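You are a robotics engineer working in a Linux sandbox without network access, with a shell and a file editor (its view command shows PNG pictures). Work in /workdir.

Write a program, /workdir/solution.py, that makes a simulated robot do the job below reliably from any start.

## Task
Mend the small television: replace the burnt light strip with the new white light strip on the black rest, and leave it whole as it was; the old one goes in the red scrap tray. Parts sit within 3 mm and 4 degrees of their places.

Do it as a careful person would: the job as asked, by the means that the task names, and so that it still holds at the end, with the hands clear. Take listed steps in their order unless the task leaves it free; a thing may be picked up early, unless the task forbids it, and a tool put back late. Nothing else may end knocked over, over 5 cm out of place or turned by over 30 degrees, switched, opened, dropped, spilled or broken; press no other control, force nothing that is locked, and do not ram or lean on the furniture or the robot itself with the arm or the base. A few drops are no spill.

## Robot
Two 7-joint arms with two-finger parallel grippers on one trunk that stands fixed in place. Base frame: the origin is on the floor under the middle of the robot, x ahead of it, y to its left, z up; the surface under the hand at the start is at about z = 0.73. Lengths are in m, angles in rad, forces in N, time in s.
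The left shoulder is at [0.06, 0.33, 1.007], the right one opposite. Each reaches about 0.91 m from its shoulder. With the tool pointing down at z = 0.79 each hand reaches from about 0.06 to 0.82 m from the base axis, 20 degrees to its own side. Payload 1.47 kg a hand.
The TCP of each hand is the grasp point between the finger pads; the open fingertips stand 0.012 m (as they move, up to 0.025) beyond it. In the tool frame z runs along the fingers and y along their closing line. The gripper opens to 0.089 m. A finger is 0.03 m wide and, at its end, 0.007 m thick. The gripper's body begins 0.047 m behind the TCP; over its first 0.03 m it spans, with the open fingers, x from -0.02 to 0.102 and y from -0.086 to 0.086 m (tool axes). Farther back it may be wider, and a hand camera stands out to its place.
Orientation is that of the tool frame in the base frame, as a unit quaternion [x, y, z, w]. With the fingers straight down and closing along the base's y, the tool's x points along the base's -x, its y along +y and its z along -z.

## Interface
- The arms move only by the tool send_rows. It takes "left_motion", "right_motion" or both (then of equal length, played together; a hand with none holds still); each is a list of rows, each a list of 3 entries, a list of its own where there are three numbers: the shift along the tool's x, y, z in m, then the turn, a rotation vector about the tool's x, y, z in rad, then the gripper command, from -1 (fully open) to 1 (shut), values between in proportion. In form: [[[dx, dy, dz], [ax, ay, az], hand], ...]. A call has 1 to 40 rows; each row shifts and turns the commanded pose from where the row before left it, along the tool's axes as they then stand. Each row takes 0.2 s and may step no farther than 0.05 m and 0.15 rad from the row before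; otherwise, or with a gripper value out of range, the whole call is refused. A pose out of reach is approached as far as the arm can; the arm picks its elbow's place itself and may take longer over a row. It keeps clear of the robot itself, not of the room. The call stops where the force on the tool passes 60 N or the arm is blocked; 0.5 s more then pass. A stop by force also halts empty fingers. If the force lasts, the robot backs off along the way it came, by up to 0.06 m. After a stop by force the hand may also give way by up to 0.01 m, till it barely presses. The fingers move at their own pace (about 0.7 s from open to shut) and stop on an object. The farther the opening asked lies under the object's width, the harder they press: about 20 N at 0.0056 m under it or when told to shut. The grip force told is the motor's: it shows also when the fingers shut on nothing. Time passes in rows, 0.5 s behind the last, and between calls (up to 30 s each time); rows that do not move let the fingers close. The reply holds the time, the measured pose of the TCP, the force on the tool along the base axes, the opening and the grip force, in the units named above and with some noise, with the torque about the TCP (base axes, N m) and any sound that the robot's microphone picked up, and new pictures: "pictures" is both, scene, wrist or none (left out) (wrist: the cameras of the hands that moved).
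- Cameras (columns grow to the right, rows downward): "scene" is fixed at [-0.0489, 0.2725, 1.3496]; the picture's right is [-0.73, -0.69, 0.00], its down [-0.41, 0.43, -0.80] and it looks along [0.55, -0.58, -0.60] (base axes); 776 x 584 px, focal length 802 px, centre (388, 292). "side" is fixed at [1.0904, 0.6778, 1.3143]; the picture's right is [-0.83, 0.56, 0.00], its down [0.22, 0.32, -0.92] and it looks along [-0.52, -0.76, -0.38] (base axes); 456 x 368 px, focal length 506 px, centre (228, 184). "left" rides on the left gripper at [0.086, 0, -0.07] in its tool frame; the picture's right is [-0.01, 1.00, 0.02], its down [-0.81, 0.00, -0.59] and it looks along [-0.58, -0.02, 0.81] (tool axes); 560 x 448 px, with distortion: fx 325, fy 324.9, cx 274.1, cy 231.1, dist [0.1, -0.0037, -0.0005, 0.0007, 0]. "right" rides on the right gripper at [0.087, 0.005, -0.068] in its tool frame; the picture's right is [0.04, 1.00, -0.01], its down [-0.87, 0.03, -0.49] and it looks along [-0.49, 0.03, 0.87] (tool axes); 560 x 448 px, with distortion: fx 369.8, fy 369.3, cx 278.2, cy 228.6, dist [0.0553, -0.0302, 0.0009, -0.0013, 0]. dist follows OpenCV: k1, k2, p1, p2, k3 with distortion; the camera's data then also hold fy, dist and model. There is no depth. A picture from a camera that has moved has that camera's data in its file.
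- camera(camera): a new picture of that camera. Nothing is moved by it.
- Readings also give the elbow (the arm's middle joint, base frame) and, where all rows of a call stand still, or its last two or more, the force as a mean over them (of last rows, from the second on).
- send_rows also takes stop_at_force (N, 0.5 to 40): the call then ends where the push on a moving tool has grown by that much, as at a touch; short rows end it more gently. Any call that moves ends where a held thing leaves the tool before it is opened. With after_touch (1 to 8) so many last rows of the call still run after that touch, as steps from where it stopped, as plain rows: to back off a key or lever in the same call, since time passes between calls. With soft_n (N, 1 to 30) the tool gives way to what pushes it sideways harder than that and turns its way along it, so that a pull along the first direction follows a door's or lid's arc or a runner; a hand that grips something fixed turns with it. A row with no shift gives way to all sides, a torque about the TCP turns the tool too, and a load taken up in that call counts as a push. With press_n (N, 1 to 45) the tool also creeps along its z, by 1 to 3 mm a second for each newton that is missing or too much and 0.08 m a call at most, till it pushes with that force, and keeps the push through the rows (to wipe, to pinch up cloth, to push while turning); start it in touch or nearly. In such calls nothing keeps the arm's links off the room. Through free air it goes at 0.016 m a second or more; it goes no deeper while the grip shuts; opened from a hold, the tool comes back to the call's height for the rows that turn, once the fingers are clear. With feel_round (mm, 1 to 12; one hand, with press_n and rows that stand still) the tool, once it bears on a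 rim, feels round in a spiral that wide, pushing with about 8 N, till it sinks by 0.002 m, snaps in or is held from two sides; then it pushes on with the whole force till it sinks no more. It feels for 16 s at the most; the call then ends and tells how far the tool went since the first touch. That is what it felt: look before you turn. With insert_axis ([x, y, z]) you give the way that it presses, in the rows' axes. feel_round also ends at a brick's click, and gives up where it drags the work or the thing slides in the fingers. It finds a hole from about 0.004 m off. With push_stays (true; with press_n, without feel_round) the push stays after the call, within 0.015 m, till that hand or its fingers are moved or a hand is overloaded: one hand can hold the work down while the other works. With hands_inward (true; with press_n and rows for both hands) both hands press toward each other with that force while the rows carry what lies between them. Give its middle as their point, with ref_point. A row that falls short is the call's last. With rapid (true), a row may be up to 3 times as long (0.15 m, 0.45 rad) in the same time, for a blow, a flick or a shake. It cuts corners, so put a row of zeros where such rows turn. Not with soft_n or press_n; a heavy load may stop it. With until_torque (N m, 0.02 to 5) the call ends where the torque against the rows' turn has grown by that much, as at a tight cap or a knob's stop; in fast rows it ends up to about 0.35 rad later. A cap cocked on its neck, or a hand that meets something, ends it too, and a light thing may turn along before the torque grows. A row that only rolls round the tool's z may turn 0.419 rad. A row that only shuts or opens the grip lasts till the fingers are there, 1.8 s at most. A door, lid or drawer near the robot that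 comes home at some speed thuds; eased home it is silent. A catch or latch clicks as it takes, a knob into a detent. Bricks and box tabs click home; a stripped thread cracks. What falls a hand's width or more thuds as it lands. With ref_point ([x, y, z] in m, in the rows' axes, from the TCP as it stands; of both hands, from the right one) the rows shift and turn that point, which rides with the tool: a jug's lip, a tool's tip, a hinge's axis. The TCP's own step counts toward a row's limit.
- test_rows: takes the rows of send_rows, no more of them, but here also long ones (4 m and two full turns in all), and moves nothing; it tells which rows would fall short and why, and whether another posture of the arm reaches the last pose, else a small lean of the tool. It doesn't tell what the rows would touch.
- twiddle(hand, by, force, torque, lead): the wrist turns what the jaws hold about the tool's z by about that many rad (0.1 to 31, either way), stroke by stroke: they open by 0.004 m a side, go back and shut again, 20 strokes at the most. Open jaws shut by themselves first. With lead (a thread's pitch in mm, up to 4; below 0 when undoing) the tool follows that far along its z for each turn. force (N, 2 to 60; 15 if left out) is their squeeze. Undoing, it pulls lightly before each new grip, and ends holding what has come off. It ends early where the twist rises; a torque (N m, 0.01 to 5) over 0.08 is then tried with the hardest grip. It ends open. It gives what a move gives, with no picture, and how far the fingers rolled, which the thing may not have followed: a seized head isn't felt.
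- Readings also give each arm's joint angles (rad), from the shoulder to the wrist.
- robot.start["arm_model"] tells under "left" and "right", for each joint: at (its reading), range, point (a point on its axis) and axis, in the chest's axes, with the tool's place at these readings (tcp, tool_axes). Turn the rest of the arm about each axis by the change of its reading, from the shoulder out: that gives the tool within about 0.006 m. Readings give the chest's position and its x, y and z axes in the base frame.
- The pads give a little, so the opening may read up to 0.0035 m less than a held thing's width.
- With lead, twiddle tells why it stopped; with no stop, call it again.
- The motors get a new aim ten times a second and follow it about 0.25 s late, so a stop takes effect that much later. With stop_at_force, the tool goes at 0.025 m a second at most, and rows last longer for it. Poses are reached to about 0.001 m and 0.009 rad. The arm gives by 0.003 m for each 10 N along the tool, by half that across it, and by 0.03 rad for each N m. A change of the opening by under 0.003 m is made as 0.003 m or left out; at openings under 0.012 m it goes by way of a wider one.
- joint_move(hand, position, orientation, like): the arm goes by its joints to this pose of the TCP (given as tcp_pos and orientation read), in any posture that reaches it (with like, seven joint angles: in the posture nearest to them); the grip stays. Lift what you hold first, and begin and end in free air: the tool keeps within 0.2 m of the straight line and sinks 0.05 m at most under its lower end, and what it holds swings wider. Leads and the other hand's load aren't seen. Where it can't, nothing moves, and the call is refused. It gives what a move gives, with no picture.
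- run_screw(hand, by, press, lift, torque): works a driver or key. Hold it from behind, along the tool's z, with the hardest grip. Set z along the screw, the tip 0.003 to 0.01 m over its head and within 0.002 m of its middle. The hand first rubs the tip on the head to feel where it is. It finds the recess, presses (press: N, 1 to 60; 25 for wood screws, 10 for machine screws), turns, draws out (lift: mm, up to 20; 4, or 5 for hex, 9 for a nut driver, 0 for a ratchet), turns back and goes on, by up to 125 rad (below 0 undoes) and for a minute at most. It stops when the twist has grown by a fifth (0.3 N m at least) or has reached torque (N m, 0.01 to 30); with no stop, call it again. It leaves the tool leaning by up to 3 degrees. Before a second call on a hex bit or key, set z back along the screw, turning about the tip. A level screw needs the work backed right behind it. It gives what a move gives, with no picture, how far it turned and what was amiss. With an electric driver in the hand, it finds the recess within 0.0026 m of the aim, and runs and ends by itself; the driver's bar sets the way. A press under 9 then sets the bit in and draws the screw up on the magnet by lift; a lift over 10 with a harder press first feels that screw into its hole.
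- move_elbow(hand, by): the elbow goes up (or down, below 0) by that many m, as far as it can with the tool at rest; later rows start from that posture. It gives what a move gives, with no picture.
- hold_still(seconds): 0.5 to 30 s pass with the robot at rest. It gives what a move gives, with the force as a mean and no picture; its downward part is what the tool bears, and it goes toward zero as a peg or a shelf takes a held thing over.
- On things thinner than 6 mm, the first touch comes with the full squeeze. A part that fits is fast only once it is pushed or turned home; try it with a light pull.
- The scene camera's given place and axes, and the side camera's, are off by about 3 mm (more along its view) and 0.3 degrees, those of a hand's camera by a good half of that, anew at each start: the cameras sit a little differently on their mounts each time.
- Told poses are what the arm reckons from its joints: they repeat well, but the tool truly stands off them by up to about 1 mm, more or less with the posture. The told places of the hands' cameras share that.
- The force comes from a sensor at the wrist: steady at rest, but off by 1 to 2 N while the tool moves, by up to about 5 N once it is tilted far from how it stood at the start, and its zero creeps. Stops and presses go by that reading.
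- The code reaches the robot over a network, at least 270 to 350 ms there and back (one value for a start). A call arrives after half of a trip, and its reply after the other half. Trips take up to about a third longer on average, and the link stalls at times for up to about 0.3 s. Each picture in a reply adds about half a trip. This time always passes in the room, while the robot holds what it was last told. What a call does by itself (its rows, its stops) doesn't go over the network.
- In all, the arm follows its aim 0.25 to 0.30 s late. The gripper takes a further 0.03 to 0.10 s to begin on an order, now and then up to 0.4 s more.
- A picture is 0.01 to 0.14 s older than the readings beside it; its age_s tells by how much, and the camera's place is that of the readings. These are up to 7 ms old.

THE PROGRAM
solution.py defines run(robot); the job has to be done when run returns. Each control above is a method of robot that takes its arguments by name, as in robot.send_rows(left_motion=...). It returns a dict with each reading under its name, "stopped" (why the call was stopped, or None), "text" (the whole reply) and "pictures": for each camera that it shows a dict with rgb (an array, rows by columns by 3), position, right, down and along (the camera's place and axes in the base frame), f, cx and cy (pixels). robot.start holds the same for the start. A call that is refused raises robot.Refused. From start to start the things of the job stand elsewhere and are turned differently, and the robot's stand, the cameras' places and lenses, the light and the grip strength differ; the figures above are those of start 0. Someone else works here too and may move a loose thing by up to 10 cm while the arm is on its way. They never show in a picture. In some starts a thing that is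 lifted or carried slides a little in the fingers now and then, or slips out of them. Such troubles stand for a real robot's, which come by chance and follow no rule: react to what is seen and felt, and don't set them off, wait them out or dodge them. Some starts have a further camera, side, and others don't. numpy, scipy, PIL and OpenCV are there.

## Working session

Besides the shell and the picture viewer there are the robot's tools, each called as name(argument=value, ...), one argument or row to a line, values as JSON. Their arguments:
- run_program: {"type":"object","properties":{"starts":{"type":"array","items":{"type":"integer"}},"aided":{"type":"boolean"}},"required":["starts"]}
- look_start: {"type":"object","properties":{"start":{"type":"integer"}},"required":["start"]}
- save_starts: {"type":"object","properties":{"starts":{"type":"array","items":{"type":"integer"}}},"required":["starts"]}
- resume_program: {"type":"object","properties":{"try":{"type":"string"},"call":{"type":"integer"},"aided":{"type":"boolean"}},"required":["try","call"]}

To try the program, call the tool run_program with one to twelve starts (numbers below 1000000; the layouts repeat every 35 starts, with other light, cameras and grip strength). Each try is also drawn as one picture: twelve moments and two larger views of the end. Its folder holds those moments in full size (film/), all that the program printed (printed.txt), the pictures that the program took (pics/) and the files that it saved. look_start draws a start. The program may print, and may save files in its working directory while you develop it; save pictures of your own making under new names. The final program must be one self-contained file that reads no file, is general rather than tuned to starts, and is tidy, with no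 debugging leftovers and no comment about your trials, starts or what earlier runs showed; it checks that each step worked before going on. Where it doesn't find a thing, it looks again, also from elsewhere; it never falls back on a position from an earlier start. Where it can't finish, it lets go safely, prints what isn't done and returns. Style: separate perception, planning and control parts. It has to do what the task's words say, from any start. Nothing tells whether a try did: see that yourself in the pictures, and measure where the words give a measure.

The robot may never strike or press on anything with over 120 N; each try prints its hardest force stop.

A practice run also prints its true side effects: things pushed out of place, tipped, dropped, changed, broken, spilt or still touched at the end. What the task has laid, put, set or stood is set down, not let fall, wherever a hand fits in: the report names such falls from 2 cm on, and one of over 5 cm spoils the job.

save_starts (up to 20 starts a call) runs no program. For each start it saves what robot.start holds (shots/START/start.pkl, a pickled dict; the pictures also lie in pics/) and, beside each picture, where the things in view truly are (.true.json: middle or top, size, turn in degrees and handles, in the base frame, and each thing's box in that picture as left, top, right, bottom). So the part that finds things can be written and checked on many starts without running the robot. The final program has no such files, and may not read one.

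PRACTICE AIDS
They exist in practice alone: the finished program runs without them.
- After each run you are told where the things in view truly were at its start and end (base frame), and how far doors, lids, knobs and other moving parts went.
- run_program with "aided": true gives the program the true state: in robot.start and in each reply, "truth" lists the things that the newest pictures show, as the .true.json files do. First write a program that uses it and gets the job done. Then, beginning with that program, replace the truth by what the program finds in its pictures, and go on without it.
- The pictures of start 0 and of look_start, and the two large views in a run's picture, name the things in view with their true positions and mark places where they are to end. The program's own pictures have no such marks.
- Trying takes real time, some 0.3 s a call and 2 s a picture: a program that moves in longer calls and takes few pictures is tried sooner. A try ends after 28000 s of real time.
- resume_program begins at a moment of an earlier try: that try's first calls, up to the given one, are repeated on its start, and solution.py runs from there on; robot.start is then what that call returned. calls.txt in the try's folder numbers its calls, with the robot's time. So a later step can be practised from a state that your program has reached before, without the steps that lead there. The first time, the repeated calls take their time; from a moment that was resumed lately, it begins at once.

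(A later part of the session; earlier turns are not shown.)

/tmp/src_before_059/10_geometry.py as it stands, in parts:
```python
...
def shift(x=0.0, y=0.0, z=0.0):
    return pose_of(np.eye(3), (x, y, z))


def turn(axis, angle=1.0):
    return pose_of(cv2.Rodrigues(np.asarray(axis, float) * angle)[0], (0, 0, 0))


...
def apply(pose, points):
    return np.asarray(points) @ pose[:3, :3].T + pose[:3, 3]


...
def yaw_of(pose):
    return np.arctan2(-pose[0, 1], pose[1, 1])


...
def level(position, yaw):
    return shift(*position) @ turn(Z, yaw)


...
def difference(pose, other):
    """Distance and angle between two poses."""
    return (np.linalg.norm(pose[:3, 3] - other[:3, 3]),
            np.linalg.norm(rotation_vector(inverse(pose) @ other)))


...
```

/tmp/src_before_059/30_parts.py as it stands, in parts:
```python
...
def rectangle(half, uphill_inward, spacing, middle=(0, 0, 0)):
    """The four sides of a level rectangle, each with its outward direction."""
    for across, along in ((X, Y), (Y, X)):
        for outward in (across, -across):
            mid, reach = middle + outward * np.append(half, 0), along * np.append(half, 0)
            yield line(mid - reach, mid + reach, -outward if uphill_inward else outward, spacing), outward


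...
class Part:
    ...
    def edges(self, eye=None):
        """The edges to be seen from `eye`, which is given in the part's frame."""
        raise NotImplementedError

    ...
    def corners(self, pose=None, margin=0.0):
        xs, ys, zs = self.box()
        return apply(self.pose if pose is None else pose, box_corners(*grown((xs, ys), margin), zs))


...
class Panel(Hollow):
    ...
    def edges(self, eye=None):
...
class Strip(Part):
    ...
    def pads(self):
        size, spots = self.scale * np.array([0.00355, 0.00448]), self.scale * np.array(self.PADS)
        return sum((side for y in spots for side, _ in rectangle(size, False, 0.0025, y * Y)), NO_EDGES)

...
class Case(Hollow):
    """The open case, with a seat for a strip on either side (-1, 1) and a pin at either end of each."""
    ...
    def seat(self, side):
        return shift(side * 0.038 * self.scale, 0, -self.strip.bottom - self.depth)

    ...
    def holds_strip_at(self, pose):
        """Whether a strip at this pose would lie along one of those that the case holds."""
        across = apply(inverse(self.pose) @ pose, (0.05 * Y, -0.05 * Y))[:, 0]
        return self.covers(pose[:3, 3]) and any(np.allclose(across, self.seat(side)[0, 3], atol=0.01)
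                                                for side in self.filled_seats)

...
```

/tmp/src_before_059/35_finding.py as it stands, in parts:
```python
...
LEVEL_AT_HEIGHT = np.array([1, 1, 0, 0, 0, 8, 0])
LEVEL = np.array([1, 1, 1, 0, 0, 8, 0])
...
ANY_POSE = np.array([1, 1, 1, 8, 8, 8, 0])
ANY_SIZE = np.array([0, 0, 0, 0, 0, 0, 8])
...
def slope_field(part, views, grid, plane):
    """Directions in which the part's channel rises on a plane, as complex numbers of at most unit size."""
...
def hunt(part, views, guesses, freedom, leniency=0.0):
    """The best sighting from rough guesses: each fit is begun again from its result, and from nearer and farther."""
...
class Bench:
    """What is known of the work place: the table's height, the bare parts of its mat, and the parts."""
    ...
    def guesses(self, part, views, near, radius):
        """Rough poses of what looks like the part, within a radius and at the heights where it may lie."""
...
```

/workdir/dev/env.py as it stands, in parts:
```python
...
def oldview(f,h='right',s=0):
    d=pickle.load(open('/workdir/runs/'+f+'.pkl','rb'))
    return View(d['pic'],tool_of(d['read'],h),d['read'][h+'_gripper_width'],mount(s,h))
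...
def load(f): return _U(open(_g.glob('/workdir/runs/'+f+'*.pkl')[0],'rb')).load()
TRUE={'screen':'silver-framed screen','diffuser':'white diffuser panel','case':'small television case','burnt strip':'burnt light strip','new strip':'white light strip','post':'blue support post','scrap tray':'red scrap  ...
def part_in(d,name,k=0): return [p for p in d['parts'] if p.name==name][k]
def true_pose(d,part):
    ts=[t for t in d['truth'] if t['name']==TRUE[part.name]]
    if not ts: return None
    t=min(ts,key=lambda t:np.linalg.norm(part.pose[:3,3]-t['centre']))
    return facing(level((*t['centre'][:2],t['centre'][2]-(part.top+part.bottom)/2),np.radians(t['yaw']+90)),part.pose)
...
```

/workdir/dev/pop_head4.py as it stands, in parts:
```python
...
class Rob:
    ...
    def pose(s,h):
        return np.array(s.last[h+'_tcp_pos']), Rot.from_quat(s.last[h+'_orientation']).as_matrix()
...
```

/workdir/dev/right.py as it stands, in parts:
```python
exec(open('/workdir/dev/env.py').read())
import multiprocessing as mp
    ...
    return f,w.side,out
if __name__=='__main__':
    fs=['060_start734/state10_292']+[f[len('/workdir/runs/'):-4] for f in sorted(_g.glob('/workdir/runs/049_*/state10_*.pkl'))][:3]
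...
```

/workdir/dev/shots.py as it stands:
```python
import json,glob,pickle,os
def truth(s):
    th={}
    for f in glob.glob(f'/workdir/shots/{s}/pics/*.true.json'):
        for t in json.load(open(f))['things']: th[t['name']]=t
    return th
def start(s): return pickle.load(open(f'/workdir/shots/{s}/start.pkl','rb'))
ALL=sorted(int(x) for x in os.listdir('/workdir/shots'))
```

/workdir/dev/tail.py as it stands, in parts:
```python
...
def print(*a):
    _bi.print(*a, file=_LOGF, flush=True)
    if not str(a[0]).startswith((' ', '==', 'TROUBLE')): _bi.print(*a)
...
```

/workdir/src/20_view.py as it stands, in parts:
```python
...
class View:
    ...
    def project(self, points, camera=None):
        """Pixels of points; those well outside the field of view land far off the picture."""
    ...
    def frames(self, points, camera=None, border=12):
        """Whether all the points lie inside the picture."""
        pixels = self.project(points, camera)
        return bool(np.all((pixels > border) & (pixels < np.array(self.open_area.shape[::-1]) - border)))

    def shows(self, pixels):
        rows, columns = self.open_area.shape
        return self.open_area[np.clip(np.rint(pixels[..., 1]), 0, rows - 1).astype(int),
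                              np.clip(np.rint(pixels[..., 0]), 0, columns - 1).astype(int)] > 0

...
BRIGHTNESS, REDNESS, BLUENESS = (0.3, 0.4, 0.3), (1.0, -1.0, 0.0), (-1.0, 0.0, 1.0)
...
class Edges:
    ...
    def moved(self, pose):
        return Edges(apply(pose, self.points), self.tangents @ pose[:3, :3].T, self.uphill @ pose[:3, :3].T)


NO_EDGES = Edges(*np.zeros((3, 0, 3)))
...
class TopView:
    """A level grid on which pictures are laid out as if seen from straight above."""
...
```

```bash
cd /workdir && ls -d runs/*/ | wc -l && ls runs/*/v*.pkl | wc -l && nproc && cat > dev/casescan.py <<'E'
exec(open('/workdir/dev/env.py').read())
import re,random,multiprocessing as mp,copy
def jobs(name,runs):
    out=[]
    for r in sorted(_g.glob('/workdir/runs/'+runs+'_start*/log.txt')):
        last=None
        for l in open(r):
            m=re.match(r'\s+(\d+) look (left|right)',l)
            if m: last=int(m[1])
            if last and re.match(r'\s+saw '+name+' ',l):
                out.append(r.split('/')[-2]+f'/v{last:03d}'); last=None
    return out
class B(Bench):
    def __init__(s,d):
        s.case=part_in(d,'case'); s.table=s.case.pose[2,3]+s.case.bottom
        s.new_strip=None
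def one(a):
    f,name=a
    try: d=load(f)
    except Exception as e: return None
    p=part_in(d,name); v=d['view']; tp=true_pose(d,p)
    if tp is None or not v.frames(p.corners(tp)): return None
    if v.shows(v.project(apply(tp,p.edges().points))).mean()<0.85: return None
    rng=np.random.default_rng(abs(hash(f))%10000); res=[]
    b=B(d); fr=LEVEL_AT_HEIGHT+ANY_SIZE if name=='scrap tray' else LEVEL if name=='case' else ANY_POSE
    for radius,off in ((0.03,0.02),(0.12,0.08)):
        a_=rng.uniform(0,6.28)
        near=level(tp[:3,3]+off*np.array([np.cos(a_),np.sin(a_),0]),yaw_of(tp)+rng.uniform(-.3,.3))
        t=time.process_time()
        s=hunt(p,[v],b.guesses(p,[v],near,radius),fr,0.0)
        res.append((-1 if s is None else np.linalg.norm(s.pose[:2,3]-tp[:2,3])*1000,time.process_time()-t))
    return f,res
if __name__=='__main__':
    cv2.setNumThreads(1)
    name=sys.argv[1]; js=jobs(name,sys.argv[2]); random.seed(1); random.shuffle(js); js=js[:int(sys.argv[3])]
    with mp.Pool(4) as P: R=[r for r in P.map(one,[(j,name) for j in js]) if r]
    E=np.array([[x[0] for x in r[1]] for r in R]); T=np.array([[x[1] for x in r[1]] for r in R])
    print(len(R),'missed',(E<0).sum(0),'wrong',(E>6).sum(0),'time',T.mean(0).round(2))
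    print([(r[0],[round(x[0]) for x in r[1]]) for r in R if any(x[0]<0 or x[0]>6 for x in r[1])][:25])
E
time OMP_NUM_THREADS=1 PYTHONHASHSEED=1 python dev/casescan.py case '0[56]*' 500
```

```text
229
6052
2
67 missed [3 8] wrong [0 0] time [0.38 0.44]
[('059_start734/v255', [1, -1]), ('065_start732/v102', [-1, -1]), ('053_start724/v080', [-1, -1]), ('065_start724/v077', [1, -1]), ('059_start734/v277', [-1, -1]), ('053_start732/v415', [4, -1]), ('065_start732/v339', [1, -1]), ('053_start732/v236', [0, -1])]
real	0m28.521s
user	0m55.440s
sys	0m0.349s
```

```bash
cd /workdir && sed -i 's/^if __name__==.__main__.:/import os\nif os.environ.get("X"): exec(open(os.environ["X"]).read())\n&/' dev/casescan.py && sed -i 's/if tp is None or not v.frames(p.corners(tp)): return None/if tp is None: return None/; s/<0.85: return/<0.75: return/; s/Pool(4)/Pool(2)/' dev/casescan.py && cat > /tmp/xa.py <<'E'
_e=Case.edges
def edges(self,eye=None):
    if eye is None:
        found = sum((self.strip.pads().moved(self.seat(side)) for side in self.filled_seats), NO_EDGES)
        return sum((side for side,_ in rectangle(self.half, False, 0.008)),found)
    return _e(self,eye)
Case.edges=edges
Case.search_channel=lambda s: BLUENESS
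E
cat > /tmp/xb.py <<'E'
_e=Case.edges
def edges(self,eye=None):
    if eye is None:
        return sum((self.strip.pads().moved(self.seat(side)) for side in self.filled_seats), NO_EDGES)
    return _e(self,eye)
Case.edges=edges
Case.search_channel=lambda s: BLUENESS
E
for x in "" /tmp/xa.py /tmp/xb.py; do X=$x OMP_NUM_THREADS=1 PYTHONHASHSEED=1 python dev/casescan.py case '0[456]*' 1100; done
```

```text
270 missed [ 7 16] wrong [0 1] time [0.32 0.38]
[('048_start76/v097', [-1, 3]), ('046_start58/v121', [-1, -1]), ('042_start51/v285', [2, -1]), ('048_start78/v130', [-1, -1]), ('065_start724/v077', [1, -1]), ('053_start732/v236', [0, -1]), ('042_start56/v084', [-1, -1]), ('042_start48/v085', [-1, 1]), ('053_start732/v415', [4, -1]), ('046_start58/v068', [1, -1]), ('065_start732/v339', [1, -1]), ('053_start724/v080', [-1, -1]), ('041_start43/v077', [2, 14]), ('041_start36/v132', [1, -1]), ('046_start52/v077', [1, -1]), ('040_start32/v173', [1, -1]), ('059_start734/v277', [-1, -1]), ('040_start31/v070', [3, -1]), ('041_start29/v205', [1, -1])]
267 missed [19 30] wrong [0 0] time [0.28 0.32]
[('041_start29/v329', [-1, -1]), ('046_start66/v183', [2, -1]), ('046_start52/v224', [-1, -1]), ('065_start734/v372', [1, -1]), ('046_start60/v169', [2, -1]), ('041_start38/v326', [-1, 2]), ('042_start51/v285', [-1, -1]), ('042_start38/v128', [-1, -1]), ('053_start732/v465', [-1, -1]), ('049_start145/v172', [1, -1]), ('042_start54/v228', [-1, -1]), ('059_start734/v354', [1, -1]), ('040_start27/v181', [-1, 2]), ('048_start81/v174', [-1, -1]), ('040_start34/v204', [-1, -1]), ('042_start38/v141', [2, -1]), ('065_start52/v196', [1, -1]), ('042_start54/v124', [-1, -1]), ('046_start57/v176', [-1, -1]), ('041_start37/v236', [1, -1]), ('048_start89/v224', [4, -1]), ('065_start710/v280', [-1, -1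]), ('040_start32/v173', [1, -1]), ('046_start62/v166', [1, -1]), ('053_start725/v174', [-1, -1])]
679 missed [325 471] wrong [14 18] time [0.27 0.33]
[('065_start89/v147', [-1, -1]), ('065_start89/v149', [-1, -1]), ('041_start38/v172', [2, -1]), ('053_start710/v123', [0, -1]), ('040_start32/v140', [-1, -1]), ('040_start25/v068', [-1, -1]), ('048_start77/v073', [1, -1]), ('048_start88/v110', [1, -1]), ('048_start88/v180', [-1, -1]), ('065_start732/v376', [-1, -1]), ('041_start41/v107', [2, -1]), ('048_start77/v103', [1, -1]), ('046_start68/v137', [-1, -1]), ('065_start52/v084', [-1, -1]), ('048_start91/v113', [1, -1]), ('053_start732/v324', [-1, -1]), ('062_start734/v259', [-1, -1]), ('049_start111/v142', [-1, -1]), ('048_start81/v073', [-1, -1]), ('048_start90/v071', [1, -1]), ('041_start45/v188', [-1, -1]), ('040_start33/v070', [-1, -1]), ('053_start717/v140', [-1, -1]), ('041_start29/v329', [-1, -1]), ('046_start66/v183', [-1, -1])]
```

```bash
cd /workdir && cat > /tmp/xa.py <<'E'
_gs=Bench.guesses
def guesses(self,part,views,near,radius):
    g=_gs(self,part,views,near,radius)
    return [p@shift(y=y) for p in g for y in (0,0.012,-0.012,0.024,-0.024)]
Bench.guesses=guesses
E
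cat > /tmp/xb.py <<'E'
def search(part, views, plane, radius, yaw_range=np.pi / 2, count=8):
    grid = TopView((0, 0), radius + np.linalg.norm(part.half) + 0.005, part.search_cell)
    size = (fft.next_fast_len(len(grid.xs)),) * 2
    spectrum = fft.fft2(slope_field(part, views, grid, plane), size)
    near = np.hypot(grid.xs[:, None], grid.ys) <= radius
    edges, peaks = part.edges(), []
    for yaw in np.arange(-yaw_range, yaw_range, np.radians(1.5)):
        turned, pattern = edges.moved(turn(Z, yaw)), np.zeros(size, np.complex64)
        cells = np.rint(turned.points[:, :2] / grid.cell).astype(int)
        np.add.at(pattern, tuple(cells.T), turned.uphill[:, 0] + 1j * turned.uphill[:, 1])
        scores = fft.ifft2(spectrum * np.conj(fft.fft2(pattern))).real[:len(near), :len(near)] * near
        for _ in range(3):
            i, j = np.unravel_index(scores.argmax(), scores.shape)
            peaks.append((scores[i, j] / len(cells), plane @ level((grid.xs[i], grid.ys[j], 0), yaw)))
            scores[max(0,i-4):i+5,max(0,j-4):j+5]=0
    distinct = []
    for score, pose in sorted(peaks, key=lambda peak: -peak[0]):
        if len(distinct)>=count: break
        gaps = [difference(pose, other) for _, other in distinct]
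        if all(distance > 0.008 or angle > 0.1 for distance, angle in gaps):
            distinct.append((score, pose))
    return distinct
E
for x in /tmp/xa.py /tmp/xb.py; do X=$x OMP_NUM_THREADS=1 PYTHONHASHSEED=1 python dev/casescan.py case '0[456]*' 1100; done
```

```text
270 missed [1 2] wrong [0 0] time [0.53 0.57]
[('048_start76/v097', [-1, 3]), ('042_start51/v285', [2, -1]), ('040_start32/v173', [1, -1])]
270 missed [0 1] wrong [0 0] time [0.34 0.39]
[('065_start89/v086', [2, -1])]
```

```bash
cd /workdir && cat >> /tmp/xb.py <<'E'
def guesses(self, part, views, near, radius):
    planes=self.planes(part, near, radius)
    peaks = [peak for plane in planes for peak in search(part, views, plane, radius,count=max(3,9//len(planes)))]
    return [pose for _, pose in sorted(peaks, key=lambda peak: -peak[0])
            if not (part is self.new_strip and self.case.holds_strip_at(pose))][:12]
Bench.guesses=guesses
E
for n in "scrap tray" "burnt strip" "new strip"; do echo == $n; for x in "" /tmp/xb.py; do X=$x OMP_NUM_THREADS=1 PYTHONHASHSEED=1 timeout 250 python dev/casescan.py "$n" '0[456]*' 30; done; done
```

```text
== scrap tray
== burnt strip
29 missed [0 0] wrong [0 0] time [0.55 2.32]
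[]
29 missed [0 0] wrong [0 0] time [0.51 2.24]
[]
== new stripmultiprocessing.pool.RemoteTraceback: 
"""
Traceback (most recent call last):
  File "/workdir/dev/casescan.py", line 21, in one
    p=part_in(d,name); v=d['view']; tp=true_pose(d,p)
  File "<string>", line 27, in part_in
IndexError: list index out of range
"""

The above exception was the direct cause of the following exception:

Traceback (most recent call last):
  File "/workdir/dev/casescan.py", line 38, in <module>
    with mp.Pool(2) as P: R=[r for r in P.map(one,[(j,name) for j in js]) if r]
                                        ~~~~~^^^^^^^^^^^^^^^^^^^^^^^^^^^^
IndexError: list index out of range
multiprocessing.pool.RemoteTraceback: 
"""
Traceback (most recent call last):
  File "/workdir/dev/casescan.py", line 21, in one
    p=part_in(d,name); v=d['view']; tp=true_pose(d,p)
  File "<string>", line 27, in part_in
IndexError: list index out of range
"""

The above exception was the direct cause of the following exception:

Traceback (most recent call last):
  File "/workdir/dev/casescan.py", line 38, in <module>
    with mp.Pool(2) as P: R=[r for r in P.map(one,[(j,name) for j in js]) if r]
                                        ~~~~~^^^^^^^^^^^^^^^^^^^^^^^^^^^^
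IndexError: list index out of range
multiprocessing.pool.RemoteTraceback: 
"""
Traceback (most recent call last):
  File "/workdir/dev/casescan.py", line 21, in one
    p=part_in(d,name); v=d['view']; tp=true_pose(d,p)
  File "<string>", line 27, in part_in
IndexError: list index out of range
"""

The above exception was the direct cause of the following exception:

Traceback (most recent call last):
  File "/workdir/dev/casescan.py", line 38, in <module>
    with mp.Pool(2) as P: R=[r for r in P.map(one,[(j,name) for j in js]) if r]
                                        ~~~~~^^^^^^^^^^^^^^^^^^^^^^^^^^^^
IndexError: list index out of range
multiprocessing.pool.RemoteTraceback: 
"""
Traceback (most recent call last):
  File "/workdir/dev/casescan.py", line 21, in one
    p=part_in(d,name); v=d['view']; tp=true_pose(d,p)
  File "<string>", line 27, in part_in
IndexError: list index out of range
"""

The above exception was the direct cause of the following exception:

Traceback (most recent call last):
  File "/workdir/dev/casescan.py", line 38, in <module>
    with mp.Pool(2) as P: R=[r for r in P.map(one,[(j,name) for j in js]) if r]
                                        ~~~~~^^^^^^^^^^^^^^^^^^^^^^^^^^^^
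IndexError: list index out of range
```

```bash
cd /workdir && sed -i 's/    try: d=load(f)$/    try: d=load(f); part_in(d,name)/' dev/casescan.py && for n in "scrap tray" "new strip" diffuser screen; do echo == $n; for x in "" /tmp/xb.py; do X=$x OMP_NUM_THREADS=1 PYTHONHASHSEED=1 timeout 100 python dev/casescan.py "$n" '0[456]*' 60 2>&1 | tail -2; done; done
```

```text
== scrap tray
24 missed [0 0] wrong [0 0] time [0.17 0.19]
[]
24 missed [0 0] wrong [0 0] time [0.23 0.25]
[]
== new strip
30 missed [2 2] wrong [0 3] time [0.77 2.73]
[('046_start51/v137', [1, 77]), ('048_start91/v139', [0, -1]), ('053_start710/v142', [-1, 81]), ('048_start88/v129', [-1, -1]), ('048_start90/v149', [1, 76])]
30 missed [2 1] wrong [0 3] time [0.62 2.22]
[('046_start51/v137', [1, 77]), ('053_start710/v142', [-1, 81]), ('048_start88/v129', [-1, -1]), ('048_start90/v149', [1, 76])]
== diffuser
17 missed [0 0] wrong [0 0] time [0.53 2.38]
[]
17 missed [0 0] wrong [0 0] time [0.54 2.39]
[]
== screen
24 missed [0 0] wrong [2 2] time [0.54 2.41]
[('040_start32/v004', [8, 8]), ('048_start77/v004', [7, 7])]
24 missed [0 0] wrong [2 2] time [0.46 2.02]
[('040_start32/v004', [8, 8]), ('048_start77/v004', [7, 7])]
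```

```bash
cd /workdir && cat dev/sub.py && grep -n "search(" src/*.py && cat src/40_planning.py
```

```text
def sub(f,a,b):
    f='/workdir/'+f
    s=open(f).read(); assert s.count(a)==1,(f,a,s.count(a)); open(f,'w').write(s.replace(a,b))

G='src/10_geometry.py'; V='src/20_view.py'; T='src/30_parts.py'; F='src/35_finding.py'; P='src/40_planning.py'; C='src/50_control.py'; S='src/60_skills.py'; J='src/70_job.py'
def cut(f,a,b,new):
    s=open('/workdir/'+f).read(); i=s.index(a); j=s.index(b,i) if b else len(s); open('/workdir/'+f,'w').write(s[:i]+new+s[j:])
src/35_finding.py:57:def search(part, views, plane, radius, yaw_range=np.pi / 2, count=3):
src/35_finding.py:109:        peaks += [(score, pose, part) for score, pose in search(part, [view], plane, radius, count=1)]
src/35_finding.py:217:        peaks = [peak for plane in self.planes(part, near, radius) for peak in search(part, views, plane, radius)]

# =============================================================================
# Planning
# =============================================================================

YAWS = np.radians(np.arange(0, 360, 22.5))
TRAVEL_HEIGHT = 0.12     # of an empty hand above the table
HOVER = 0.06             # of a hand above its grip, for a last look
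WRIST = -0.247 * Z       # in the tool frame
ARM_GAP = 0.015          # between the balls that cover the two arms
NOTHING = np.zeros((0, 4))
STATION_RINGS = (0.22, 0.22), (0.3, 0.34), (0.38, 0.18), (0.48, 0.36), (0.55, 0.2)    # reach and height


def cheapest(options, further_cost):
    """Of (cost, option) pairs, the option with the least cost plus further cost; None if all are infinite."""
    best, least = None, np.inf
    for cost, option in sorted(options, key=lambda pair: pair[0]):
        if cost >= least:
            break
        total = cost + further_cost(option)
        if total < least:
            best, least = option, total
    return best


def gap_between(balls, others):
    return (cdist(balls[:, :3], others[:, :3]) - balls[:, 3:] - others[:, 3]).min(initial=np.inf)


def rim_of(points):
    """Points along the four sides of the level rectangle that encloses these points at their top."""
    corners = np.insert(cv2.boxPoints(cv2.minAreaRect(np.float32(points[:, :2]))), 2, points[:, 2].max(), axis=1)
    return np.linspace(corners, np.roll(corners, 1, 0), 6, axis=1).reshape(-1, 3)


def hidden_share(eye, rim, balls):
    """How much of a rim the balls hide from an eye: of its long or of its short sides, whichever is more."""
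    rays, middles = rim - eye, balls[:, :3] - eye
    along = middles @ unit(rays).T
    hits = (np.sum(middles ** 2, 1)[:, None] - along ** 2 < balls[:, 3:] ** 2) & (along > 0) & (balls[:, 2:3] > rim[0, 2] + 0.01)
    return hits.any(0).reshape(2, 2, -1).mean((0, 2)).max()


def overlap(corners, others):
    """Whether two convex bodies overlap as seen from above."""
    outlines = (cv2.convexHull(np.float32(1000 * points[:, :2])) for points in (corners, others))
    return cv2.intersectConvexConvex(*outlines)[0] > 0


class Arm:
    """One arm's kinematics. Postures are kept inside the joints' ranges, with the elbow up."""
    RANGE = np.array([(-2.3, 2.3), (-1.5, 1.9), (-1, 1), (0.55, 3.1), (-1.9, 1.9), (-0.45, 2.55), (-2.75, 2.75)])
    USED_JOINTS = [0, 1, 3, 4, 5, 6]

    def __init__(self, start, hand):
        model = start["arm_model"][hand]
        chest = pose_of(np.transpose(start["chest axes"]), start["chest position"])
        self.told_joints = np.array(model["at"])
        self.points, self.axes = apply(chest, model["point"]), unit(np.array(model["axis"]) @ chest[:3, :3].T)
        self.told_tool = chest @ pose_of(Rotation.from_matrix(np.transpose(model["tool_axes"])).as_matrix(), model["tcp"])
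        self.shoulder, self.side = self.points[0], SIDE[hand]

    def chain(self, joints):
        """The tool's pose, and a point and the direction of each joint's axis."""
        moved, points, axes = np.eye(4), [], []
        for point, axis, angle in zip(self.points, self.axes, joints - self.told_joints):
            points.append(apply(moved, point))
            axes.append(moved[:3, :3] @ axis)
            rotation = cv2.Rodrigues(axis * angle)[0]
            moved = moved @ pose_of(rotation, point - rotation @ point)
        return moved @ self.told_tool, np.array(points), np.array(axes)

    def leeway(self, joints):
        return min(np.min(joints - self.RANGE[:, 0]), np.min(self.RANGE[:, 1] - joints))

    def posture(self, tool):
        """Joint angles that reach this pose, or None."""
        wrist = apply(tool, WRIST) - self.shoulder
        if np.linalg.norm(wrist) > 0.72:
            return None
        bearing, sign = np.arctan2(wrist[1], wrist[0]), np.sign(self.axes[0, 2])
        roll = (bearing - yaw_of(tool)) % (2 * np.pi) - np.pi
        joints = np.array([sign * bearing, 0.4, 0, 1.8, 0, 1.0, sign * roll])
        for _ in range(18):
            reached, points, axes = self.chain(joints)
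            error = np.append(tool[:3, 3] - reached[:3, 3], 0.3 * rotation_vector(tool @ inverse(reached)))
            if np.linalg.norm(error) < 2e-4:
                joints = (joints + np.pi) % (2 * np.pi) - np.pi
                return joints if self.leeway(joints) > 0 else None
            jacobian = np.hstack([np.cross(axes, reached[:3, 3] - points), 0.3 * axes])[self.USED_JOINTS]
            step = np.linalg.solve(jacobian @ jacobian.T + 1e-5 * np.eye(6), jacobian @ error)
            joints[self.USED_JOINTS] += step * min(1, 0.5 / np.abs(step).max())
        return None

    def skeleton(self, joints):
        """Points along the middle of the links, which bulge outward at the elbow and before the wrist."""
        tool, points, axes = self.chain(joints)
        wrist, (elbow_out, back, wrist_out) = points[5], self.side * axes[3:6]
        return np.array([points[0], points[2], points[3] + 0.07 * elbow_out, wrist + 0.3 * back, wrist + 0.17 * back,
                         wrist + 0.03 * back + 0.07 * wrist_out, wrist - 0.025 * wrist_out,
                         apply(tool, WRIST), apply(tool, -0.17 * Z)])

    def link_balls(self, joints):
        """Rows of x, y, z and radius that cover the links."""
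        skeleton = self.skeleton(joints)
        return np.insert(np.vstack([np.linspace(start, end, 2 + int(np.linalg.norm(end - start) / 0.05))
                                    for start, end in zip(skeleton, skeleton[1:])]), 3, 0.06, axis=1)

    def balls(self, joints, opening):
        """Likewise for the hand and the links."""
        hand = apply(self.chain(joints)[0], hand_points(round(opening, 3), 0.03))
        return np.vstack([np.insert(hand, 3, 0.012, axis=1), self.link_balls(joints)])

    def give(self, tool):
        """How far the tool strays in x and y for each unit that it is pushed up: the arm gives about its shoulder."""
        out = tool[:3, 3] - self.shoulder
        return -out[:2] * out[2] / (out[:2] @ out[:2])


def open_width(part):
    """How far the fingers open to go round a part."""
    return round(part.grip_width + (0.022 if isinstance(part, Panel) else 0.014), 3)


def pinch(part, spot, yaw, lean, rise):
    """Fingers round a spot of a part, down to its height. Leaning ones take it nearer to their lower corner,
    where their end has risen by `rise`."""
    inset = np.clip(rise / max(abs(np.sin(lean)), 1e-9), 0.005, FINGER_HALF_WIDTH)
    contact = shift(np.sign(lean) * (inset - FINGER_HALF_WIDTH), 0, tip_length(part.grip_width))
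    return shift(*spot) @ raised(downward(yaw, lean), inset * abs(np.sin(lean))) @ inverse(contact)


def grips(part):
    """Ways to hold a part, as (cost, the tool's pose in the part's frame)."""
    if isinstance(part, Panel):    # by the middle of a long side of its frame
        for side, yaw, lean, y in itertools.product((-1, 1), (-np.pi / 2, np.pi / 2), (0, -0.12, 0.12), (0, -0.02, 0.02)):
            spot = side * (part.half[0] - part.rim / 2), y, 0.0015 - part.depth
            yield 0.3 * (side > 0) + 4 * abs(lean) + 30 * abs(y), pinch(part, spot, yaw, lean, 1)
        return
    gap, rise = (0.0002, 0.0012) if isinstance(part, Strip) else (0.0045, 0.002)    # a strip by its middle lens
    for yaw, lean in itertools.product(YAWS, np.radians([0, 8, -8, 16, -16, 24, -24, 32, 40])):
        yield abs(lean) + 0.3 * abs(np.cos(yaw)), pinch(part, gap * Z, yaw, lean, rise)


def pries(screen, case):
    """Ways to pry the screen off, as (cost, grip, prop, the propped wall's normal) in the screen's frame.

    One hand grips the frame in a near corner. The other, shut and slanting, presses its fingertips against
    the case's wall just below, so that their friction holds the case down.
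    """
    fingertips = box_corners((-FINGER_HALF_WIDTH, FINGER_HALF_WIDTH), (-0.007, 0.007), (tip_length(0.0),))
    for corner, axis, lean, roll, swing, slant in itertools.product(
            (-X - Y, -X + Y), (X, Y), (0, -0.12, -0.24), (-1, 1), np.linspace(-0.75, 0.75, 7), (0.87, 0.75)):
        outward = corner * axis
        yaw = np.arctan2(outward[1], outward[0])
        spot = corner * np.append(screen.half - screen.rim / 2, 0) - outward * (screen.rim / 2 + FINGER_HALF_WIDTH + 0.003)
        grip = pinch(screen, spot + (0.0015 - screen.depth) * Z, yaw, lean, 1)
        slanted = turn(Z, yaw + swing) @ turn(Y, slant) @ downward(roll * np.pi / 2)
        tips = apply(slanted, fingertips)
        foremost = tips[tips @ outward < np.min(tips @ outward) + 1e-4].mean(0)
        contact = corner * np.append(case.half, 0) - 0.014 * (corner - outward) + (screen.bottom - 0.006) * Z
        cost = 0.05 * abs(outward[0]) - lean + 0.25 * abs(swing) - 0.5 * slant
        yield cost, grip, shift(*contact - foremost) @ slanted, outward


def approach_to(prop, outward):
    """Where the propping hand waits, and from where it feels for the wall."""
    return shift(*0.1 * outward + 0.08 * Z) @ prop, shift(*0.008 * outward) @ prop


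@dataclass
class Route:
    """Straight up to `leave`, by the joints through the (pose, posture) stations, and straight on to the target."""
    leave: np.ndarray
    stations: list
    swept: np.ndarray


class Planner:
    """Chooses poses and paths. `state` tells the hands' joints, poses and openings and is only read."""

    def __init__(self, start, state):
        self.state, self.bench = state, None
        self.arms = {hand: Arm(start, hand) for hand in HANDS}
        self.cameras = {hand: View(start["pictures"][hand]) for hand in HANDS}
        self.known_open = np.vstack([self.body(hand)[:, :2] for hand in HANDS])
        self.bounds = self.wall = self.stations = None
        self.vain_eyes, self.tried_grips = [], []    # of the step at hand: a further attempt looks and grips elsewhere

    def forget_attempts(self):
        self.vain_eyes, self.tried_grips = [], []

    def use(self, bench):
        """The hands keep over the mat and where the robot has been; the links keep off the wall at the mat's end."""
        self.bench = bench
        i, j = np.nonzero(bench.bare_mat)
        mat = np.vstack([np.column_stack([bench.grid.xs[i], bench.grid.ys[j]]), bench.case.corners(margin=0.03)[:, :2]])
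        hull = ConvexHull(np.vstack([self.known_open, mat]))
        self.known_open, self.bounds = hull.points[hull.vertices], hull.equations
        yaw = np.radians((cv2.minAreaRect(np.float32(1000 * mat))[2] + 45) % 90 - 45)
        to_wall = np.array([np.sin(yaw), -np.cos(yaw)])
        self.wall = to_wall, max(np.max(mat @ to_wall) + 0.035, self.arms["right"].shoulder[:2] @ to_wall + 0.071)
        self.stations = {hand: list(self.spread_stations(hand, yaw)) for hand in HANDS}

    def spread_stations(self, hand, ahead):
        """(pose, posture) pairs well above the table, from the outside inward, to wait at or to pass through."""
        for bearing, (reach, height), roll in itertools.product(
                ahead + np.radians(np.arange(75, -46, -15)) * SIDE[hand], STATION_RINGS, (1, 2, 3)):
            tool = (level((*self.arms[hand].shoulder[:2], self.bench.table + height), bearing)
                    @ shift(reach) @ downward(roll * np.pi / 2))
            posture = self.posture(hand, tool) if tool[0, 3] > 0.2 and self.has_room(tool, FULL_OPENING, 0.02) else None
            if posture is not None:
                yield tool, posture

    def out_of_bounds(self, points):
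        return np.max(points[:, :2] @ self.bounds[:, :2].T + self.bounds[:, 2])

    def wall_gap(self, hand, joints):
        to_wall, limit = self.wall
        return limit - np.max(self.arms[hand].skeleton(joints)[:, :2] @ to_wall)

    def posture(self, hand, tool):
        """Joint angles that reach this pose with room to spare, also from the trunk and the other shoulder; or None."""
        wrist = apply(tool, WRIST)[:2]
        if np.linalg.norm(wrist) < 0.2 or np.linalg.norm(wrist - self.arms[OTHER[hand]].shoulder[:2]) < 0.25:
            return None
        joints = self.arms[hand].posture(tool)
        fine = joints is not None and self.arms[hand].leeway(joints) > 0.12 and self.wall_gap(hand, joints) > 0
        return joints if fine else None

    def body(self, hand):
        return self.arms[hand].balls(self.state.joints(hand), self.state.opening(hand))

    def bodies_at(self, hand, tools, opening):
        arm = self.arms[hand]
        postures = [arm.posture(tool) for tool in tools]
        return np.vstack([arm.balls(self.state.joints(hand) if joints is None else joints, opening) for joints in postures])

    def effort(self, hand, *tools):
        """A small cost for going to these poses in turn, and for nearness to the wall; infinite if one is out of reach."""
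        joints, cost = self.state.joints(hand), 0.0
        for index, tool in enumerate(tools):
            posture = self.posture(hand, tool)
            if posture is None or (index and abs(posture[6] - joints[6]) > 2.5):
                return np.inf
            joints, cost = posture, cost + self.swing_cost(hand, joints, posture)
        return cost

    def swing_cost(self, hand, joints, posture):
        return 0.015 * np.abs(posture - joints).sum() + 2 * max(0.0, 0.025 - self.wall_gap(hand, posture))

    def station_gaps(self, hand, room):
        """(gap, pose, posture) of each station, with the gap that an arm waiting there leaves to a room."""
        for tool, posture in self.stations[hand]:
            yield gap_between(self.arms[hand].balls(posture, self.state.opening(hand)), room), tool, posture

    def crowding(self, hand, room):
        """A cost if the other arm has to leave this room; infinite if it has nowhere to go."""
        if gap_between(room, self.body(OTHER[hand])) > 2 * ARM_GAP:
            return 0.0
        return next((cost for least, cost in ((0.11, 0.05), (0.05, 0.3))
                     if any(gap > least for gap, _, _ in self.station_gaps(OTHER[hand], room))), np.inf)

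    def has_room(self, tool, opening, margin, ignoring=()):
        """Whether a hand stays off the table, the parts, the walls and the leaflet that leans behind the set."""
< truncated lines 278-311 >
...         return None
        if self.is_near(hand, target):
            line = steps_between(start, target, 9)
            swept = self.bodies_at(hand, line[1::2], opening)
            if (self.effort(hand, *line[1::2]) < np.inf and all(self.has_room(tool, opening, 0.005) for tool in line)
                    and gap_between(swept, obstacle) > ARM_GAP):
                return Route(start, [], swept)
        leave, arm = self.aloft(start, opening), self.arms[hand]
        first, last = arm.posture(leave), arm.posture(self.aloft(target, opening))
        if last is None:
            return None
        if first is None or difference(start, leave)[0] < 0.005:
            first = self.state.joints(hand)
        for vias in itertools.chain([[]], self.detours(hand, first, last) if detours else []):
            swept = self.swing_room(hand, [first, *vias, last], opening, obstacle)
            if swept is not None:
                stations = [(arm.chain(joints)[0], joints) for joints in (*vias, last)]
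                return Route(leave, stations, np.vstack([swept, arrived]))
        return None

    def is_near(self, hand, target):
        """Whether a pose is near enough for a straight line; on a long one the elbow drifts sideways."""
        posture = self.posture(hand, target)
        if posture is None:
            return False
        change = np.abs(posture - self.state.joints(hand))
        return change.sum() < 2.7 and (change[[0, 2]].sum() < 0.3 or difference(self.state.tool(hand), target)[0] < 0.07)

    def aloft(self, tool, opening):
        lowest = apply(tool, hand_points(round(opening, 3), 0.03))[:, 2].min()
        return raised(tool, max(0, self.bench.table + TRAVEL_HEIGHT - lowest))

    def detours(self, hand, first, last):
        """Lists of postures to pass through, the shortest first: a station, or the arm drawn aside, up or in."""
        options = [[posture] for _, posture in self.stations[hand]]
        for aside, (shoulder, elbow) in itertools.product((0, -0.3, 0.3, -0.6, 0.6), ((0, 0), (-0.3, 0), (-0.45, 0.45), (0, -0.3))):
            drawn = np.array([aside, shoulder, 0, elbow, 0, -shoulder - elbow, 0])
            options += [[first + drawn], [last + drawn], [first + drawn, last + drawn]]
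        yield from sorted((vias for vias in options if min(map(self.arms[hand].leeway, vias)) > 0),
                          key=lambda vias: np.linalg.norm(np.diff([first, *vias, last], axis=0), axis=1).sum())

    def waiting_pose(self, hand, swept):
        """Where a hand can best wait while the other arm sweeps this room; None if it can't do better than it stands."""
        opening, other, now = self.state.opening(hand), self.body(OTHER[hand]), gap_between(self.body(hand), swept)
        options = [(self.swing_cost(hand, self.state.joints(hand), posture) - min(gap, 0.1) - 20 * min(gap, 2 * ARM_GAP), tool)
                   for gap, tool, posture in self.station_gaps(hand, swept) if gap > now + 0.005]
        for detours in (False, True):
            for _, tool in sorted(options, key=lambda option: option[0])[:8 if detours else None]:
                if self.route(hand, tool, opening, other, detours):
                    return tool
        return None

    def resting_pose(self, hand):
        """A station high above the table, ahead of the hand's shoulder and a little away from the wall."""
        ahead, joints = self.arms[hand].shoulder + (0.3, 0.06, 0.1), self.state.joints(hand)
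        return min(self.stations[hand], key=lambda station: np.linalg.norm(station[0][:3, 3] - ahead)
                   + self.swing_cost(hand, joints, station[1]))[0]

    def viewpoint(self, hands, points, obstacle=NOTHING, unlike=()):
        """A hand, and its pose, whose camera has a clear view of the points from nearby and from other sides than `unlike`."""
        middle, rim, options = points.mean(0), rim_of(points), []
        for hand in hands:
            mount, fingers = self.state.mounts[hand], finger_balls(self.state.opening(hand))
            in_the_way = np.vstack([obstacle, self.body(OTHER[hand])])
            for yaw, lean, upward in itertools.product(YAWS, (0, 0.35, -0.25, -0.5, 0.7, 1.0), (0.12, 0.3)):
                turned = downward(yaw, lean) @ mount
                sight = turned[:3, :3] @ unit(np.array([0, -upward, 1]))
                repeat = sum(max(0, sight @ unit(middle - eye) - 0.8) for eye in (*unlike, *self.vain_eyes))
                cameras = ((away, pose_of(turned[:3, :3], middle - away * sight)) for away in np.arange(0.17, 0.65, 0.025))
                framing = (pair for pair in cameras if self.cameras[hand].frames(points, pair[1]))
                for away, camera in itertools.islice(framing, 0, 12, 2):
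                    tool = camera @ inverse(mount)
                    balls = np.vstack([in_the_way, np.column_stack([apply(tool, fingers[:, :3]), fingers[:, 3]])])
                    hidden = hidden_share(camera[:3, 3], rim, balls)
                    options.append((away + 0.4 * (1 + sight[2]) + 2 * repeat + 1.5 * hidden ** 2, (hand, tool)))

        def further_cost(option):
            hand, tool = option
            effort, opening = self.effort(hand, tool), self.state.opening(hand)
            if effort == np.inf or not self.has_room(tool, opening, 0.025) or self.posture(hand, self.aloft(tool, opening)) is None:
                return np.inf
            body, across = self.bodies_at(hand, [tool], opening), max(0, -SIDE[hand] * apply(tool, WRIST)[1])
            return effort + 0.5 * across + 2 * self.crowding(hand, body) if gap_between(body, obstacle) > 2 * ARM_GAP else np.inf
        return cheapest(options, further_cost)

    def sidestep(self, hand, points):
        """A pose, turned as the hand is now but well away, from which its camera still takes in the points."""
        def further_cost(tool):
            fine = self.cameras[hand].frames(points, tool @ self.state.mounts[hand]) and self.has_room(tool, FULL_OPENING, 0.04)
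            if not fine:
                return np.inf
            return self.effort(hand, tool) + 0.2 * self.crowding(hand, self.bodies_at(hand, [tool], FULL_OPENING))
        directions = unit(box_corners(*[(-1, 0, 1)] * 3))
        return cheapest([(-length, shift(*length * direction) @ self.state.tool(hand))
                         for length in (0.18, 0.14, 0.1) for direction in directions if direction.any()], further_cost)

    def grip_effort(self, hand, part, grip, places):
        """The cost of holding a part by this grip where it is and at the other places."""
        poses, opening = (part.pose, *places), open_width(part)
        effort = self.effort(hand, *(tool for pose in poses for tool in (self.aloft(pose @ grip, opening), pose @ grip)))
        if effort == np.inf or not all(self.has_room(pose @ grip, opening, 0.001, [part]) for pose in poses):
            return np.inf
        tool = part.pose @ grip
        alike = [tried for tried in self.tried_grips if difference(tool, tried)[0] < 0.015 and abs(tool[:3, 1] @ tried[:3, 1]) > 0.9]
        repeats = len(alike) + sum(difference(tool, tried)[1] < 0.06 for tried in alike)
        room = np.vstack([self.carry_room(hand, part, grip, [pose]) for pose in poses])
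        return effort + 0.2 * repeats + self.crowding(hand, room)

    def grip(self, part, *places, hands=HANDS):
        """The hand and the grip with which to bring a part to these places, or None."""
        options = [(cost, (hand, grip)) for cost, grip in grips(part) for hand in hands]
        return cheapest(options, lambda option: self.grip_effort(option[0], part, option[1], places))

    def righting(self, post, place):
        """The hand, the grip and the pose with which to stand a toppled post in a place, or None.
        The hand may not turn far enough, but a post that leans a little tips onto its foot by itself.
        One that lies too awkwardly is only laid in the middle of the case."""
        case, middle, heading = self.bench.case, apply(post.pose, post.middle), yaw_of(post.pose)

        def holds(yaws, leans):
            tools = [shift(*middle) @ downward(yaw, lean) @ shift(aside, 0, 0.003 - tip_length(post.grip_width))
                     for yaw, lean, aside in itertools.product(yaws, leans, (0, -0.0095, 0.0095))]
            ways = itertools.product(HANDS, inverse(post.pose) @ tools)
            return [(hand, grip) for hand, grip in ways if self.grip_effort(hand, post, grip, []) < np.inf]

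        def best(goals, ways):
            return cheapest([(cost, (*way, goal)) for cost, goal in goals for way in ways],
                            lambda option: 0.1 * self.grip_effort(option[0], post, option[1], option[2:]))

        by_its_sides = holds(heading + YAWS[::8], np.radians(np.arange(-24, 49, 8)))
        standing = [(4 * tilt ** 2, level(place[:3, 3] + 0.002 * Z, heading + yaw) @ turn_about(post.half[0] * X, Y, tilt))
                    for tilt in (0, 0.25, 0.45, 0.6) for yaw in np.linspace(-2.4, 2.4, 13)]
        lying = [(0.0, case.pose @ case.lane(0) @ level((post.half[0] + 0.002) * Z, yaw) @ turn(Y, np.pi / 2)) for yaw in YAWS[4::8]]
        return best(standing, by_its_sides) or best(lying, by_its_sides or holds(yaw_of(case.pose) + YAWS[::4], [0.0]))

    def fingertip_on(self, part, spot):
        """A hand, and its pose in the part's frame, with one of its shut fingers on a spot of an upright part; or None."""
        options = [(abs(lean), (hand, shift(*spot) @ downward(yaw, lean) @ shift(0, 0.0025, -tip_length(0.0))))
                   for hand, yaw, lean in itertools.product(HANDS, YAWS, (0, 0.2, -0.2, 0.4)) if tilt_of(part.pose) < 0.1]

        def further_cost(option):
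            hand, tool = option[0], part.pose @ option[1]
            effort = self.effort(hand, self.aloft(tool, 0.0), tool)
            fine = effort < np.inf and self.has_room(tool, 0.0, 0.005, [part])
            return effort + self.crowding(hand, self.bodies_at(hand, [tool], 0.0)) if fine else np.inf
        return cheapest(options, further_cost)

    def pry(self):
        """The pulling hand, its grip, the other hand's prop and the propped wall's normal; or None."""
        screen = self.bench.screen

        def further_cost(option):
            hand, grip, prop, outward = option
            waiting, near = (screen.pose @ pose for pose in approach_to(prop, outward))
            effort = self.effort(OTHER[hand], self.aloft(waiting, 0.0), waiting, near)
            if effort == np.inf or not all(self.has_room(tool, 0.0, 0.001) for tool in (waiting, raised(near, -0.008))):
                return np.inf
            puller = self.bodies_at(hand, [screen.pose @ grip], open_width(screen))
            gaps = [gap_between(puller, self.bodies_at(OTHER[hand], [tool], 0.0)) for tool in (waiting, near)]
            fine = gaps[0] > 2 * ARM_GAP and gaps[1] > -0.015    # the hands' balls are generous
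            return effort + self.grip_effort(hand, screen, grip, []) if fine else np.inf
        return cheapest([(cost, (hand, *way)) for cost, *way in pries(screen, self.bench.case) for hand in HANDS], further_cost)

    def parking_places(self, part):
        """(cost, pose) of the bare places where a panel fits. Other things stand close round the mat, so its edge is shunned."""
        bench, places = self.bench, []
        free = bench.bare.copy()
        for other in bench.placed_parts():
            if other is not part:
                cells = np.column_stack(bench.grid.cells(other.corners(margin=0.005))[::-1])
                cv2.fillConvexPoly(free, cv2.convexHull(cells.astype(np.int32)), 0)
        room, room_on_mat = (bench.grid.inset(area) for area in (free, bench.bare_mat))
        footprint = box_surface((*part.box()[:2], (0, 0)), 0.012)[::2]
        for x, y, yaw in itertools.product(np.arange(-0.2, 0.11, 0.025), np.arange(-0.45, 0.46, 0.01), np.linspace(-1.56, 1.56, 13)):
            pose = bench.on_table(part, bench.case.pose @ level((x, y, 0), yaw))
            cells = bench.grid.cells(apply(pose, footprint))
            if room[cells].min() > 0.008:
                merit = 4 * min(room[cells].min(), 0.04) + 15 * min(room_on_mat[cells].min(), 0.03) + bench.bare_mat[cells].mean()
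                places.append((np.hypot(x, y) + 0.1 * abs(yaw) - merit, pose))
        return places

    def parking(self, part):
        """The hand, the grip and the place with which to lay a panel aside, or None. The diffuser may go onto the screen."""
        bench, places = self.bench, self.parking_places(part)
        if part is bench.diffuser:
            places.append((-2.0, raised(bench.on_table(bench.screen, bench.screen.pose), -part.bottom)))
        holds = [(cost, hand, grip) for hand, (cost, grip) in itertools.product(HANDS, grips(part))
                 if self.grip_effort(hand, part, grip, []) < np.inf]
        options = [(cost + place_cost, (hand, grip, place)) for place_cost, place in places for cost, hand, grip in holds]
        return cheapest(options, lambda option: 0.3 * self.grip_effort(option[0], part, option[1], option[2:]))

    def carry_path(self, part, goal):
        """A held part's poses on a way that skims what lies below and ends just above the goal."""
        case, (length, angle) = self.bench.case, difference(part.pose, goal)
        poses = steps_between(part.pose, goal, int(max(length / 0.025, angle / 0.1)) + 1)
        back = case.pose[:3, 0]    # no corner may swing out toward the leaflet
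        reaches = np.array([np.max(part.corners(pose) @ back) for pose in poses])
        excess = np.maximum(reaches - np.linspace(reaches[0], reaches[-1], len(poses)), 0)
        poses = [shift(*-amount * back) @ pose for pose, amount in zip(poses, excess)]
        others = [other.corners() for other in self.bench.placed_parts() if other is not part]
        tops = np.array([max([self.bench.table + 0.012] + [corners[:, 2].max() for corners in others
                                                           if overlap(part.corners(pose, 0.03), corners)])
                         for pose in poses])
        tops = np.minimum(np.maximum.accumulate(tops), np.maximum.accumulate(tops[::-1])[::-1])
        if isinstance(part, Post) and case.covers(part.corners()):    # it only has to clear the pins and the lenses
            tops[:] = case.pose[2, 3] - case.depth + 0.005
        clearance = 0.025 if isinstance(part, Panel) else 0.01    # a panel may sag in the grip
        return [raised(pose, top + clearance - part.corners(pose)[:, 2].min()) for pose, top in zip(poses, tops)]

    def carry_room(self, hand, part, grip, path):
        """Balls that cover the arm and its load along a path."""
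        stations = path[::3] + path[-1:]
        load = np.vstack([apply(pose, box_surface(part.box(), 0.04)) for pose in stations])
        arm = self.bodies_at(hand, [pose @ grip for pose in stations + [raised(path[-1], HOVER)]], open_width(part))
        return np.vstack([arm, np.insert(load, 3, 0.02, axis=1)])
```

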